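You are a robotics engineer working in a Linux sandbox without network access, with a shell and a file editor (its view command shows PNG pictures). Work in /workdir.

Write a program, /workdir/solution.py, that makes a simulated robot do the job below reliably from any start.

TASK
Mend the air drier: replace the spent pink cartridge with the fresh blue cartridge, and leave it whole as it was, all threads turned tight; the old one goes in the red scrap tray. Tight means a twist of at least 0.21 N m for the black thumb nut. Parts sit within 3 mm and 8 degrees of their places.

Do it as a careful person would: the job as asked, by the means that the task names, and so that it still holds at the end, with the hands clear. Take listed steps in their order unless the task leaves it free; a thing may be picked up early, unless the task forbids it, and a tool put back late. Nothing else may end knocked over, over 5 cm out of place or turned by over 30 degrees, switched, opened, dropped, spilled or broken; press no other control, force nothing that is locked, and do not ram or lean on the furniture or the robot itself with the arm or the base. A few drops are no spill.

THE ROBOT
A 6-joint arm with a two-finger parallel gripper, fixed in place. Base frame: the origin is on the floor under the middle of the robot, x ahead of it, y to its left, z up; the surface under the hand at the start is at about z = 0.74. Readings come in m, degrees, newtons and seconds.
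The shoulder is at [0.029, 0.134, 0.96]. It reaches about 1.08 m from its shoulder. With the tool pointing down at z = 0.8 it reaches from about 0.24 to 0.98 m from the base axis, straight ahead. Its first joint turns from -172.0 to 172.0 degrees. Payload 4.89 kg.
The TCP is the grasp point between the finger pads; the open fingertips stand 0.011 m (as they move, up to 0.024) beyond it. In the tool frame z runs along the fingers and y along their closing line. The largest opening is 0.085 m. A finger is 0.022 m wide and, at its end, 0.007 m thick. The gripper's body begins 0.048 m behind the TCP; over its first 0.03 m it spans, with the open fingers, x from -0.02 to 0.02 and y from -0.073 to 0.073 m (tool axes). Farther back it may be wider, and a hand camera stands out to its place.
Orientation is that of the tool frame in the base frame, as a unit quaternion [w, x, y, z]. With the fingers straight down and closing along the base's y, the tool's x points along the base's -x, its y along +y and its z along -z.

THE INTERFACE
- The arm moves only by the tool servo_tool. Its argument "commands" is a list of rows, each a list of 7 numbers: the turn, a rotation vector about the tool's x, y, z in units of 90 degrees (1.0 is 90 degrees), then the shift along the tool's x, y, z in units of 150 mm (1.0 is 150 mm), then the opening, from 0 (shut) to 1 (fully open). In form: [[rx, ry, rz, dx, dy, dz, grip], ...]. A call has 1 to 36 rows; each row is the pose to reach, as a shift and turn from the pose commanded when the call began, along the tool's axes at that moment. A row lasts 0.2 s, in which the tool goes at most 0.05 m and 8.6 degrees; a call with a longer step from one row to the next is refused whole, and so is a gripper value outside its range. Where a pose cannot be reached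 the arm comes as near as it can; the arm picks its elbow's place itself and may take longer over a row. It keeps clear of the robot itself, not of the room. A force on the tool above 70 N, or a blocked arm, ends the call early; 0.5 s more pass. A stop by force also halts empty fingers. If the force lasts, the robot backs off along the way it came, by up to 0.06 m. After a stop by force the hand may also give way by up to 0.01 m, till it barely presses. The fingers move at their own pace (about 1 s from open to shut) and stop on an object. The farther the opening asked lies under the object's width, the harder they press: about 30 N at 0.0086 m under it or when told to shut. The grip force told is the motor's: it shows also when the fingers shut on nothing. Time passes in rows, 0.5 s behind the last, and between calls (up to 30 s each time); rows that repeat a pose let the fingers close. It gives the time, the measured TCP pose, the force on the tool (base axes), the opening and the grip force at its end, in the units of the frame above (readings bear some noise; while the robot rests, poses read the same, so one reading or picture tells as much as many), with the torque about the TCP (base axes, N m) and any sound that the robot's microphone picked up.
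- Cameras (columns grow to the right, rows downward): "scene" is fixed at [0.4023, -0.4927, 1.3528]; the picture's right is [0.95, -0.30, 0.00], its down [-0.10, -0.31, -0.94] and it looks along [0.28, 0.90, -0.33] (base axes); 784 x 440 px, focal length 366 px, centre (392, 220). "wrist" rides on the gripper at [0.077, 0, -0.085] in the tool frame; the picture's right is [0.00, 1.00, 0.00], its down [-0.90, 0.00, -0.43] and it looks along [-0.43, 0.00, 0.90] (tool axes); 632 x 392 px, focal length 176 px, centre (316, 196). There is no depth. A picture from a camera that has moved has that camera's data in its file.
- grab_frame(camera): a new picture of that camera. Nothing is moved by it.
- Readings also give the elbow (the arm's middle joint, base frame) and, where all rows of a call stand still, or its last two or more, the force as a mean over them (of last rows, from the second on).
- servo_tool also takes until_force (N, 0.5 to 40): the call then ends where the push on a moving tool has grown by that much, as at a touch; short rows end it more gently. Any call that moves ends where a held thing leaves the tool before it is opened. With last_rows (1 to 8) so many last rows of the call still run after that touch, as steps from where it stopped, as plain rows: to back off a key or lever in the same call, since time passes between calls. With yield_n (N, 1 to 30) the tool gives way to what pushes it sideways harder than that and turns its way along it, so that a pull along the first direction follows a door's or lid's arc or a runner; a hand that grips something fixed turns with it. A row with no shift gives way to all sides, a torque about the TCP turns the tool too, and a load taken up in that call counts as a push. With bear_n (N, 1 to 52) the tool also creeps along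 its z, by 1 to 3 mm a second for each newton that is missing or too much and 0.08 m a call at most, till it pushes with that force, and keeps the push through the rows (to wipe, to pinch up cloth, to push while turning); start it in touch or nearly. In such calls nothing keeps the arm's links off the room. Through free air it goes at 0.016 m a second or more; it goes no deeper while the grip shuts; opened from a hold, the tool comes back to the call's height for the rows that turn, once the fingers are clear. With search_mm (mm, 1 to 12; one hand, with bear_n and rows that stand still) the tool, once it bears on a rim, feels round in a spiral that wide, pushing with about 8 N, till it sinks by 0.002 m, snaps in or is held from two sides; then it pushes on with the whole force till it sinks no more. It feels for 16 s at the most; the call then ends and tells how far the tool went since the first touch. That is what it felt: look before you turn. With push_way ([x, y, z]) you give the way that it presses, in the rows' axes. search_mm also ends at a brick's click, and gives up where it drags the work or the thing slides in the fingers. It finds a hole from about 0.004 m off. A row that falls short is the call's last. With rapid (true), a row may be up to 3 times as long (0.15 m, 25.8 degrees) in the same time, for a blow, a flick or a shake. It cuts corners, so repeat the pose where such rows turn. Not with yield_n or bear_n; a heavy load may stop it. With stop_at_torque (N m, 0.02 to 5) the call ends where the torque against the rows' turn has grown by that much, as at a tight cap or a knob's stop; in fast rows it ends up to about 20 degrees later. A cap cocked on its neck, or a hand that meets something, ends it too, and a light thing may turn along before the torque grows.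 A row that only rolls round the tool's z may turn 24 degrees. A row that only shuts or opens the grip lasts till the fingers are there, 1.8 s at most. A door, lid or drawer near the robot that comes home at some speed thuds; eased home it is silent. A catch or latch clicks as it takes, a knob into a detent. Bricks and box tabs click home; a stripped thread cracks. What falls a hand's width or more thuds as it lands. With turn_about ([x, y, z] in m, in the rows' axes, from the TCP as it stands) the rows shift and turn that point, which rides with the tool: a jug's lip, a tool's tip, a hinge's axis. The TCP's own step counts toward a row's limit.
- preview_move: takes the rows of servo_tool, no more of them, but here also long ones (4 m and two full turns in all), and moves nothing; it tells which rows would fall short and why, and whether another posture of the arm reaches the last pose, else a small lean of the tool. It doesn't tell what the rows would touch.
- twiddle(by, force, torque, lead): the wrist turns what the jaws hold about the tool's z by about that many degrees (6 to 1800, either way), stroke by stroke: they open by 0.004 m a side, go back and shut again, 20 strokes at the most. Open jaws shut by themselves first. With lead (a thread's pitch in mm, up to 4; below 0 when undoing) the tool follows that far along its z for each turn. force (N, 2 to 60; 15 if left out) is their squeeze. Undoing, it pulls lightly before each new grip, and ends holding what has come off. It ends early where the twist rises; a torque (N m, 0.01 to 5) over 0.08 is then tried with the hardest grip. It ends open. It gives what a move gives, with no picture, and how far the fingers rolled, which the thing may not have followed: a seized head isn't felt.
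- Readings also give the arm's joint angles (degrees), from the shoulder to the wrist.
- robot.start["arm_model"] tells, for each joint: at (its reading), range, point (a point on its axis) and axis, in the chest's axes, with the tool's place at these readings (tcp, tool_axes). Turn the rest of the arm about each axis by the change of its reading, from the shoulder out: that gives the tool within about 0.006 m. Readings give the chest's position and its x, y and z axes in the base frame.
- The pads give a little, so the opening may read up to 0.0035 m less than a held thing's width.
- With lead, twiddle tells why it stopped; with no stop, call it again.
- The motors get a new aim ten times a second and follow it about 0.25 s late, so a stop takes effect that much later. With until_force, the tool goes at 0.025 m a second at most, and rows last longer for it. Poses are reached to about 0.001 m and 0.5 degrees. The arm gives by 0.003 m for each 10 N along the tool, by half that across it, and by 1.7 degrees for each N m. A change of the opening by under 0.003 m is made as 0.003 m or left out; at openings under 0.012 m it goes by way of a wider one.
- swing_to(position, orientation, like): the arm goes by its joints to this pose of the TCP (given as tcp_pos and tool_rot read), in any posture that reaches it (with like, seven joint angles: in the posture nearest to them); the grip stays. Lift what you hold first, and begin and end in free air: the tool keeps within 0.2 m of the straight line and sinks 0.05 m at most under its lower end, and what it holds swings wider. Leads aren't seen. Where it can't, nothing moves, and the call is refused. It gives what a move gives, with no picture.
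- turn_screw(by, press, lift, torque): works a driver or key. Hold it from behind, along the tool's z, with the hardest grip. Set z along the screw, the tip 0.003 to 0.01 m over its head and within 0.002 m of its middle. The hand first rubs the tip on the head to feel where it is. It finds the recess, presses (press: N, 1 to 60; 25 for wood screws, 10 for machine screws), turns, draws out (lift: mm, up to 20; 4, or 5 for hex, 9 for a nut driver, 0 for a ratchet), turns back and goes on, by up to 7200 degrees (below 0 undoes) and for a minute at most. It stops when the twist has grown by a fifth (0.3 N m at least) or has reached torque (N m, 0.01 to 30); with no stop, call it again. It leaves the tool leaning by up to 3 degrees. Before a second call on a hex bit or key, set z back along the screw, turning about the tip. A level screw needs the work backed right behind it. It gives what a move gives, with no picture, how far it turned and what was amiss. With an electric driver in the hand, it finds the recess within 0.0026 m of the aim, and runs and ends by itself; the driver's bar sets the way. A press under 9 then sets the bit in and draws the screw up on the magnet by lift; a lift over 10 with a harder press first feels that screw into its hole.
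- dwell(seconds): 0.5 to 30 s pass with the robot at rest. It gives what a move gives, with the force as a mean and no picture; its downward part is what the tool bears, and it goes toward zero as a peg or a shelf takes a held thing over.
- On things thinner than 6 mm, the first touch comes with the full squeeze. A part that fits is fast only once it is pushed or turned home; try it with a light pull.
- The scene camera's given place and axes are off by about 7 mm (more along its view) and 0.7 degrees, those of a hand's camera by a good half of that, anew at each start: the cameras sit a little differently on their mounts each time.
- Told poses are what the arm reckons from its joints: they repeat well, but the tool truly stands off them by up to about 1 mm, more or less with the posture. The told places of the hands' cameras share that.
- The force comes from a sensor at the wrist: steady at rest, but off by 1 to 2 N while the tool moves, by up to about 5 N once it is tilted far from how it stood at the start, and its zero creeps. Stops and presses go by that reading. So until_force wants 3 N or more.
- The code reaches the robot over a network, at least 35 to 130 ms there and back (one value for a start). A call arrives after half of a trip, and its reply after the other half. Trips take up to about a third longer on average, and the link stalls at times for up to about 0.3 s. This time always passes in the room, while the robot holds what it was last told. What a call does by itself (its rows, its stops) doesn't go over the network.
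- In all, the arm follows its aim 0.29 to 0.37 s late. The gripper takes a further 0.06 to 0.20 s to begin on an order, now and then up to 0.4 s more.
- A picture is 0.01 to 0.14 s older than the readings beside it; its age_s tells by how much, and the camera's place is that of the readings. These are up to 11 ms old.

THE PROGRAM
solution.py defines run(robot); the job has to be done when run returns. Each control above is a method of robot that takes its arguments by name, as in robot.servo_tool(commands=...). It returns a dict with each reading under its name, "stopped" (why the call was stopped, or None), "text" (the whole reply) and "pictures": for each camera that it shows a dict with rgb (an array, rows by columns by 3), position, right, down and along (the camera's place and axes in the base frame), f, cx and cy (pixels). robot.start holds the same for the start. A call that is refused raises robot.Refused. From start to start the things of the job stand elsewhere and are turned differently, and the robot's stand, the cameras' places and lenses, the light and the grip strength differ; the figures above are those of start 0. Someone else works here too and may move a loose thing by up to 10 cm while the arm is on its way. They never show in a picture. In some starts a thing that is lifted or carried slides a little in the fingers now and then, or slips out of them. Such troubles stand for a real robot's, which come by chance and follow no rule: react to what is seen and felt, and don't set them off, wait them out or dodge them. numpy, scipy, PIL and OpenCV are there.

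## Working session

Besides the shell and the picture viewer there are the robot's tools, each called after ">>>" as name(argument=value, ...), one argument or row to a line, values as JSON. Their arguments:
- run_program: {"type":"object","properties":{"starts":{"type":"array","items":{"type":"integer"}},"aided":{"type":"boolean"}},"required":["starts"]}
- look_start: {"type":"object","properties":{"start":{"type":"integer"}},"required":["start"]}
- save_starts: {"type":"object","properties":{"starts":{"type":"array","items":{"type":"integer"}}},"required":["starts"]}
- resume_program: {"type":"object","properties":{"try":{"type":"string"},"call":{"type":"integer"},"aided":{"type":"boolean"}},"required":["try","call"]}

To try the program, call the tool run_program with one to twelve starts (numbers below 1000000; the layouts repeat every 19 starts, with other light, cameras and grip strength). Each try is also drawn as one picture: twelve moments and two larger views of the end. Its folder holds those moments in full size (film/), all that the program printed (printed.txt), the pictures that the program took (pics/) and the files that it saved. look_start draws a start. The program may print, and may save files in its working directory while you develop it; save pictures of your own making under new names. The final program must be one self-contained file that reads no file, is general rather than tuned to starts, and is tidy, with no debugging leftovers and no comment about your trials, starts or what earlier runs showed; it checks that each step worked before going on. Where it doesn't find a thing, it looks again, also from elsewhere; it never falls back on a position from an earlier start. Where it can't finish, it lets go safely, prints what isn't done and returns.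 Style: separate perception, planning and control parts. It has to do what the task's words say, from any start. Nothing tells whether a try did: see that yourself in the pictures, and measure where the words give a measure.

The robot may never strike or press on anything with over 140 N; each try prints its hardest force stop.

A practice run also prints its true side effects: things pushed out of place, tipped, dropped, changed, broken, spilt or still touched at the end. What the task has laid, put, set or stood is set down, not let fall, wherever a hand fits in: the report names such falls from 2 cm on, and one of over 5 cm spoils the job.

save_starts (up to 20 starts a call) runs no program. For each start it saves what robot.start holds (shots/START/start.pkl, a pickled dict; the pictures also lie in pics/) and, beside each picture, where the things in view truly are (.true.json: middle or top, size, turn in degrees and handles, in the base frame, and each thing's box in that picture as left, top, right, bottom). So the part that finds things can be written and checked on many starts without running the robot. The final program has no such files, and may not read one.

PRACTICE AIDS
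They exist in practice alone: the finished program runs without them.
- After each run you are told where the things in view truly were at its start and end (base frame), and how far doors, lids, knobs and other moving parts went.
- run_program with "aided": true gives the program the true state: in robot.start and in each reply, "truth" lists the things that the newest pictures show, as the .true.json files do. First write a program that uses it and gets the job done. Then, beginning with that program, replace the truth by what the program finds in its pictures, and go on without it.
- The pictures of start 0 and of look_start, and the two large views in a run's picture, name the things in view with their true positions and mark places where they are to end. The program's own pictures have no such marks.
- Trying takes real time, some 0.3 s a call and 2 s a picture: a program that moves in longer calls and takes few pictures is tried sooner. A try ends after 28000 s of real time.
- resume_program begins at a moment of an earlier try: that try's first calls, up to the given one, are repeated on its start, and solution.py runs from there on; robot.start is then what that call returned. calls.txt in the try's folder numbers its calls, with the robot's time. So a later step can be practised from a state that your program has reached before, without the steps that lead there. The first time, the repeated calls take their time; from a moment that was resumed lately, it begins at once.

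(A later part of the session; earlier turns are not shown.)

View /workdir/runs/040_start60004/film.png

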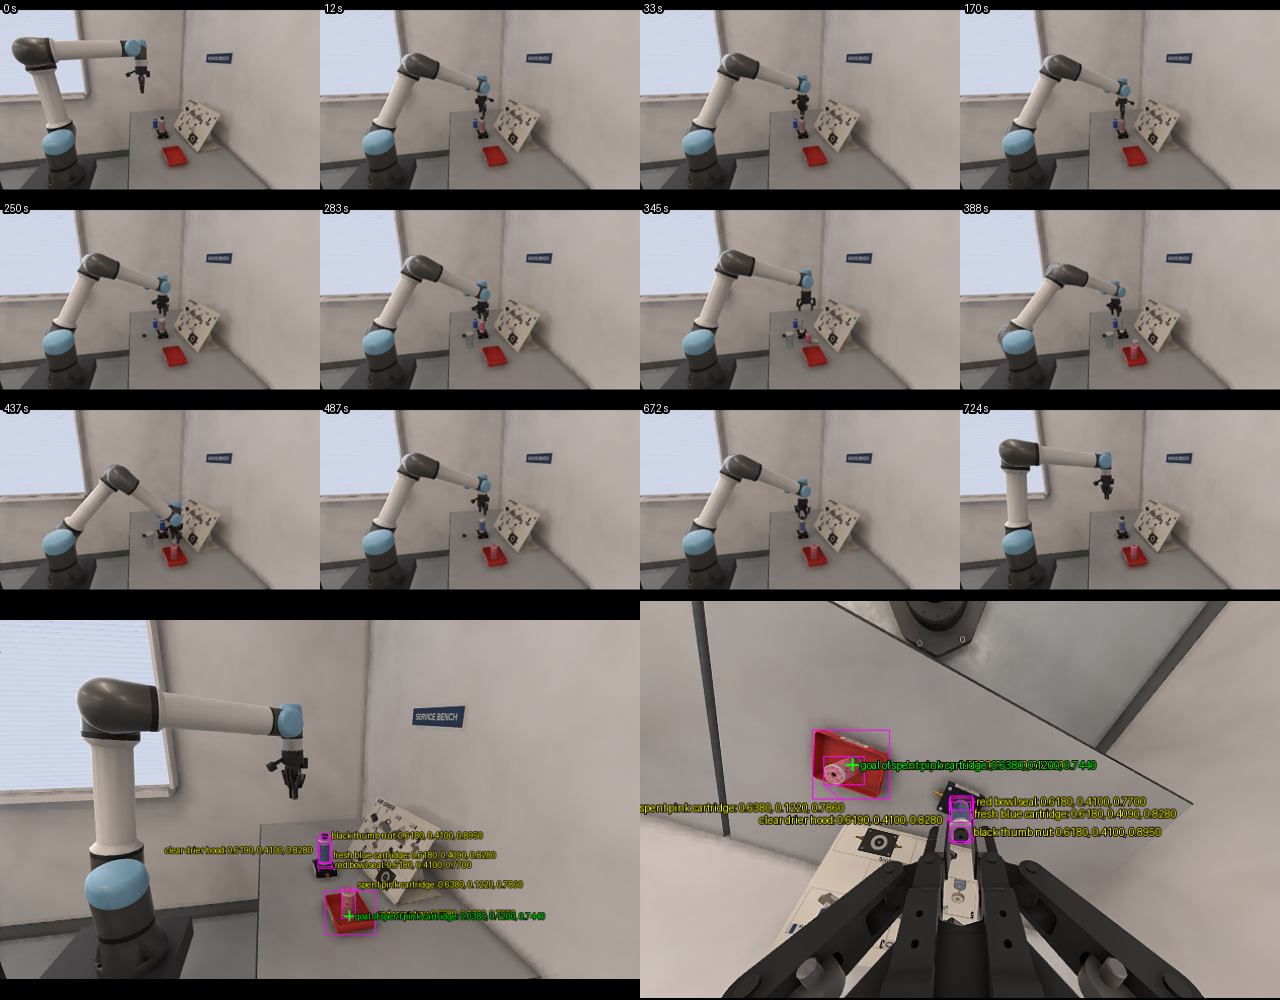

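>>> run_program(
  starts=[60013,60014,60015,60016,60017,60018,60019,71234,82345,93456,104567,115678],
)

```text
start 60013: the program ran to its end; ended at 695 s after 145 calls; force stops 0; side effects: none; picture: runs/041_start60013/film.png
truly, at the start (base frame, m): red bowl seal middle [0.833, -0.253, 0.77], turned -135.0 degrees; fresh blue cartridge middle [0.809, -0.067, 0.782], turned 40.0 degrees; clear drier hood middle [0.833, -0.253, 0.828], turned -135.0 degrees; black thumb nut middle [0.833, -0.253, 0.895], turned -135.0 degrees; spent pink cartridge middle [0.833, -0.253, 0.828], turned -135.0 degrees; drier scrap top [0.642, -0.472, 0.744], turned -132.0 degrees
truly, at the end (base frame, m): red bowl seal middle [0.833, -0.253, 0.77], turned -135.0 degrees; fresh blue cartridge middle [0.833, -0.254, 0.828], turned 41.0 degrees; clear drier hood middle [0.832, -0.253, 0.828], turned -135.0 degrees; black thumb nut middle [0.833, -0.253, 0.895], turned -37.0 degrees; spent pink cartridge middle [0.641, -0.474, 0.786], turned -135.0 degrees; drier scrap top [0.642, -0.472, 0.744], turned -132.0 degrees
The drier is mended.

start 60014: the program ran to its end; ended at 683 s after 146 calls; force stops 0; side effects: none; picture: runs/041_start60014/film.png
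truly, at the start (base frame, m): red bowl seal middle [0.833, -0.253, 0.77], turned -135.0 degrees; fresh blue cartridge middle [0.967, -0.246, 0.782], turned 142.0 degrees; clear drier hood middle [0.833, -0.253, 0.828], turned -135.0 degrees; black thumb nut middle [0.833, -0.253, 0.895], turned -135.0 degrees; spent pink cartridge middle [0.833, -0.253, 0.828], turned -135.0 degrees; drier scrap top [0.642, -0.472, 0.744], turned -132.0 degrees
truly, at the end (base frame, m): red bowl seal middle [0.834, -0.254, 0.77], turned -136.0 degrees; fresh blue cartridge middle [0.833, -0.253, 0.828], turned 142.0 degrees; clear drier hood middle [0.832, -0.253, 0.828], turned -136.0 degrees; black thumb nut middle [0.833, -0.253, 0.895], turned -40.0 degrees; spent pink cartridge middle [0.641, -0.473, 0.786], turned -135.0 degrees; drier scrap top [0.642, -0.472, 0.744], turned -132.0 degrees
The drier is mended.

start 60015: the program ran to its end; ended at 745 s after 166 calls; force stops 0; side effects: none; picture: runs/041_start60015/film.png
truly, at the start (base frame, m): red bowl seal middle [0.762, -0.183, 0.77], turned -135.0 degrees; fresh blue cartridge middle [0.949, 0.05, 0.782], turned 134.0 degrees; clear drier hood middle [0.762, -0.183, 0.828], turned -135.0 degrees; black thumb nut middle [0.762, -0.183, 0.895], turned -135.0 degrees; spent pink cartridge middle [0.762, -0.183, 0.828], turned -135.0 degrees; drier scrap top [0.571, -0.402, 0.744], turned -132.0 degrees
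truly, at the end (base frame, m): red bowl seal middle [0.762, -0.183, 0.77], turned -135.0 degrees; fresh blue cartridge middle [0.762, -0.183, 0.828], turned 141.0 degrees; clear drier hood middle [0.763, -0.183, 0.828], turned -135.0 degrees; black thumb nut middle [0.762, -0.183, 0.895], turned -42.0 degrees; spent pink cartridge middle [0.571, -0.399, 0.786], turned -135.0 degrees; drier scrap top [0.571, -0.402, 0.744], turned -132.0 degrees
Setback: the fresh cartridge has left the fingers.
The drier is mended.

start 60016: the program ran to its end; ended at 687 s after 143 calls; force stops 0; side effects: none; picture: runs/041_start60016/film.png
truly, at the start (base frame, m): red bowl seal middle [0.798, -0.218, 0.77], turned -135.0 degrees; fresh blue cartridge middle [0.925, -0.216, 0.782], turned 43.0 degrees; clear drier hood middle [0.798, -0.218, 0.828], turned -135.0 degrees; black thumb nut middle [0.798, -0.218, 0.895], turned -135.0 degrees; spent pink cartridge middle [0.798, -0.218, 0.828], turned -135.0 degrees; drier scrap top [0.607, -0.437, 0.744], turned -132.0 degrees; red scrap tray middle [0.607, -0.437, 0.755], turned -132.0 degrees
truly, at the end (base frame, m): red bowl seal middle [0.798, -0.218, 0.77], turned -135.0 degrees; fresh blue cartridge middle [0.798, -0.218, 0.828], turned 43.0 degrees; clear drier hood middle [0.799, -0.218, 0.828], turned -135.0 degrees; black thumb nut middle [0.798, -0.218, 0.895], turned -41.0 degrees; spent pink cartridge middle [0.607, -0.438, 0.786], turned -135.0 degrees; drier scrap top [0.607, -0.437, 0.744], turned -132.0 degrees
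The drier is mended.

start 60017: the program ran to its end; ended at 734 s after 163 calls; force stops 0; side effects: none; picture: runs/041_start60017/film.png
truly, at the start (base frame, m): red bowl seal middle [0.727, -0.218, 0.77], turned -135.0 degrees; fresh blue cartridge middle [0.833, -0.084, 0.782], turned -91.0 degrees; clear drier hood middle [0.727, -0.218, 0.828], turned -135.0 degrees; black thumb nut middle [0.727, -0.218, 0.895], turned -135.0 degrees; spent pink cartridge middle [0.727, -0.218, 0.828], turned -135.0 degrees; drier scrap top [0.536, -0.437, 0.744], turned -132.0 degrees
truly, at the end (base frame, m): red bowl seal middle [0.727, -0.218, 0.77], turned -135.0 degrees; fresh blue cartridge middle [0.727, -0.218, 0.828], turned -95.0 degrees; clear drier hood middle [0.728, -0.218, 0.828], turned -135.0 degrees; black thumb nut middle [0.727, -0.218, 0.895], turned -43.0 degrees; spent pink cartridge middle [0.535, -0.437, 0.786], turned -135.0 degrees; drier scrap top [0.536, -0.437, 0.744], turned -132.0 degrees
Setback: the fresh cartridge has left the fingers.
The drier is mended.

start 60018: the program ran to its end; ended at 678 s after 142 calls; force stops 0; side effects: none; picture: runs/041_start60018/film.png
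truly, at the start (base frame, m): red bowl seal middle [0.833, -0.253, 0.77], turned -135.0 degrees; fresh blue cartridge middle [0.956, -0.247, 0.782], turned 86.0 degrees; clear drier hood middle [0.833, -0.253, 0.828], turned -135.0 degrees; black thumb nut middle [0.833, -0.253, 0.895], turned -135.0 degrees; spent pink cartridge middle [0.833, -0.253, 0.828], turned -135.0 degrees; drier scrap top [0.642, -0.472, 0.744], turned -132.0 degrees
truly, at the end (base frame, m): red bowl seal middle [0.833, -0.253, 0.77], turned -135.0 degrees; fresh blue cartridge middle [0.833, -0.253, 0.828], turned 86.0 degrees; clear drier hood middle [0.834, -0.254, 0.828], turned -135.0 degrees; black thumb nut middle [0.833, -0.253, 0.895], turned -36.0 degrees; spent pink cartridge middle [0.641, -0.473, 0.786], turned -135.0 degrees; drier scrap top [0.642, -0.472, 0.744], turned -132.0 degrees
The drier is mended.

start 60019: the program ran to its end; ended at 675 s after 143 calls; force stops 0; side effects: none; picture: runs/041_start60019/film.png
truly, at the start (base frame, m): red bowl seal middle [0.768, 0.41, 0.77], turned -90.0 degrees; felt pad middle [0.768, 0.41, 0.781], turned -90.0 degrees; fresh blue cartridge middle [0.8, 0.256, 0.782], turned 73.0 degrees; clear drier hood middle [0.768, 0.41, 0.828], turned -90.0 degrees; black thumb nut middle [0.768, 0.41, 0.895], turned -90.0 degrees; spent pink cartridge middle [0.768, 0.41, 0.828], turned -90.0 degrees; drier scrap top [0.788, 0.12, 0.744], turned -87.0 degrees
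truly, at the end (base frame, m): red bowl seal middle [0.768, 0.41, 0.77], turned -90.0 degrees; felt pad middle [0.768, 0.41, 0.781], turned -90.0 degrees; fresh blue cartridge middle [0.768, 0.41, 0.828], turned 73.0 degrees; clear drier hood middle [0.769, 0.41, 0.828], turned -90.0 degrees; black thumb nut middle [0.768, 0.41, 0.895], turned 22.0 degrees; spent pink cartridge middle [0.789, 0.122, 0.786], turned -90.0 degrees; drier scrap top [0.788, 0.12, 0.744], turned -87.0 degrees
The drier is mended.

start 71234: the program ran to its end; ended at 745 s after 152 calls; force stops 0; side effects: none; picture: runs/041_start71234/film.png
truly, at the start (base frame, m): fresh blue cartridge middle [0.794, -0.395, 0.782], turned -114.0 degrees; clear drier hood middle [0.868, -0.288, 0.828], turned -135.0 degrees; black thumb nut middle [0.868, -0.288, 0.895], turned -135.0 degrees; spent pink cartridge middle [0.868, -0.288, 0.828], turned -135.0 degrees; drier scrap top [0.677, -0.508, 0.744], turned -132.0 degrees
truly, at the end (base frame, m): red bowl seal middle [0.868, -0.289, 0.77], turned -135.0 degrees; fresh blue cartridge middle [0.868, -0.288, 0.828], turned -114.0 degrees; clear drier hood middle [0.869, -0.288, 0.828], turned 137.0 degrees; black thumb nut middle [0.868, -0.288, 0.895], turned -40.0 degrees; spent pink cartridge middle [0.677, -0.505, 0.786], turned -135.0 degrees; drier scrap top [0.677, -0.508, 0.744], turned -132.0 degrees
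Setback: the hood has left the fingers.
The drier is mended.

start 82345: the program ran to its end; ended at 671 s after 141 calls; force stops 0; side effects: none; picture: runs/041_start82345/film.png
truly, at the start (base frame, m): red bowl seal middle [0.762, -0.183, 0.77], turned -135.0 degrees; felt pad middle [0.762, -0.183, 0.781], turned -135.0 degrees; fresh blue cartridge middle [0.713, 0.006, 0.782], turned -178.0 degrees; clear drier hood middle [0.762, -0.183, 0.828], turned -135.0 degrees; black thumb nut middle [0.762, -0.183, 0.895], turned -135.0 degrees; spent pink cartridge middle [0.762, -0.183, 0.828], turned -135.0 degrees; drier scrap top [0.571, -0.402, 0.744], turned -132.0 degrees
truly, at the end (base frame, m): red bowl seal middle [0.762, -0.183, 0.77], turned -135.0 degrees; felt pad middle [0.762, -0.183, 0.781], turned -135.0 degrees; fresh blue cartridge middle [0.762, -0.183, 0.828], turned -178.0 degrees; clear drier hood middle [0.763, -0.183, 0.828], turned -135.0 degrees; black thumb nut middle [0.762, -0.183, 0.895], turned -44.0 degrees; spent pink cartridge middle [0.57, -0.399, 0.786], turned -135.0 degrees; drier scrap top [0.571, -0.402, 0.744], turned -132.0 degrees
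The drier is mended.

start 93456: the program ran to its end; ended at 668 s after 144 calls; force stops 0; side effects: none; picture: runs/041_start93456/film.png
truly, at the start (base frame, m): red bowl seal middle [0.798, -0.218, 0.77], turned -135.0 degrees; fresh blue cartridge middle [0.925, -0.216, 0.782], turned 43.0 degrees; clear drier hood middle [0.798, -0.218, 0.828], turned -135.0 degrees; black thumb nut middle [0.798, -0.218, 0.895], turned -135.0 degrees; spent pink cartridge middle [0.798, -0.218, 0.828], turned -135.0 degrees; drier scrap top [0.607, -0.437, 0.744], turned -132.0 degrees; red scrap tray middle [0.607, -0.437, 0.755], turned -132.0 degrees
truly, at the end (base frame, m): red bowl seal middle [0.797, -0.218, 0.77], turned -135.0 degrees; fresh blue cartridge middle [0.797, -0.217, 0.828], turned 43.0 degrees; clear drier hood middle [0.797, -0.217, 0.828], turned -134.0 degrees; black thumb nut middle [0.798, -0.218, 0.895], turned -44.0 degrees; spent pink cartridge middle [0.607, -0.433, 0.786], turned -130.0 degrees; drier scrap top [0.607, -0.437, 0.744], turned -132.0 degrees
The drier is mended.

start 104567: the program ran to its end; ended at 729 s after 163 calls; force stops 0; side effects: none; picture: runs/041_start104567/film.png
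truly, at the start (base frame, m): red bowl seal middle [0.762, -0.395, 0.77], turned -135.0 degrees; fresh blue cartridge middle [0.911, -0.206, 0.782], turned 22.0 degrees; clear drier hood middle [0.762, -0.395, 0.828], turned -135.0 degrees; black thumb nut middle [0.762, -0.395, 0.895], turned -135.0 degrees; spent pink cartridge middle [0.762, -0.395, 0.828], turned -135.0 degrees; drier scrap top [0.571, -0.614, 0.744], turned -132.0 degrees
truly, at the end (base frame, m): red bowl seal middle [0.762, -0.395, 0.77], turned -135.0 degrees; fresh blue cartridge middle [0.762, -0.395, 0.828], turned 22.0 degrees; clear drier hood middle [0.763, -0.395, 0.828], turned -135.0 degrees; black thumb nut middle [0.762, -0.395, 0.895], turned -48.0 degrees; spent pink cartridge middle [0.57, -0.615, 0.786], turned -135.0 degrees; drier scrap top [0.571, -0.614, 0.744], turned -132.0 degrees
Setback: the fingers missed the felt pad.
The drier is mended.

start 115678: the program ran to its end; ended at 786 s after 177 calls; force stops 0; side effects: none; picture: runs/041_start115678/film.png
truly, at the start (base frame, m): red bowl seal middle [0.727, -0.218, 0.77], turned -135.0 degrees; felt pad middle [0.727, -0.218, 0.781], turned -135.0 degrees; fresh blue cartridge middle [0.726, -0.096, 0.782], turned 125.0 degrees; clear drier hood middle [0.727, -0.218, 0.828], turned -135.0 degrees; black thumb nut middle [0.727, -0.218, 0.895], turned -135.0 degrees; spent pink cartridge middle [0.727, -0.218, 0.828], turned -135.0 degrees; drier scrap top [0.536, -0.437, 0.744], turned -132.0 degrees
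truly, at the end (base frame, m): red bowl seal middle [0.727, -0.218, 0.77], turned -135.0 degrees; fresh blue cartridge middle [0.727, -0.217, 0.828], turned 125.0 degrees; clear drier hood middle [0.728, -0.218, 0.828], turned -136.0 degrees; black thumb nut middle [0.727, -0.218, 0.895], turned -39.0 degrees; spent pink cartridge middle [0.535, -0.438, 0.786], turned -135.0 degrees; drier scrap top [0.536, -0.437, 0.744], turned -132.0 degrees
Setback: the thumb nut has left the fingers.
Setback: the hood has left the fingers.
The drier is mended.
```

```bash
cd /workdir && cmp solution.py runs/041_start115678/solution.py && cmp solution.py runs/040_start60001/solution.py && echo same; grep -nE "open\(|truth|pickle|imwrite|_say" solution.py; grep -n "print(" solution.py; cat runs/04[01]_*/printed.txt | sort | uniq -c
```

```text
same
1623:                print(f"Setback: {setback}.")
1625:                print(f"Stuck: {impasse}.")
1654:    print(f"Not done: {'; '.join(undone)}." if undone else "The drier is mended.")
      2 Setback: the felt pad has left the fingers.
      1 Setback: the fingers missed the felt pad.
      2 Setback: the fresh cartridge has left the fingers.
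      3 Setback: the hood has left the fingers.
      1 Setback: the spent cartridge has left the fingers.
      1 Setback: the thumb nut has left the fingers.
     24 The drier is mended.
```

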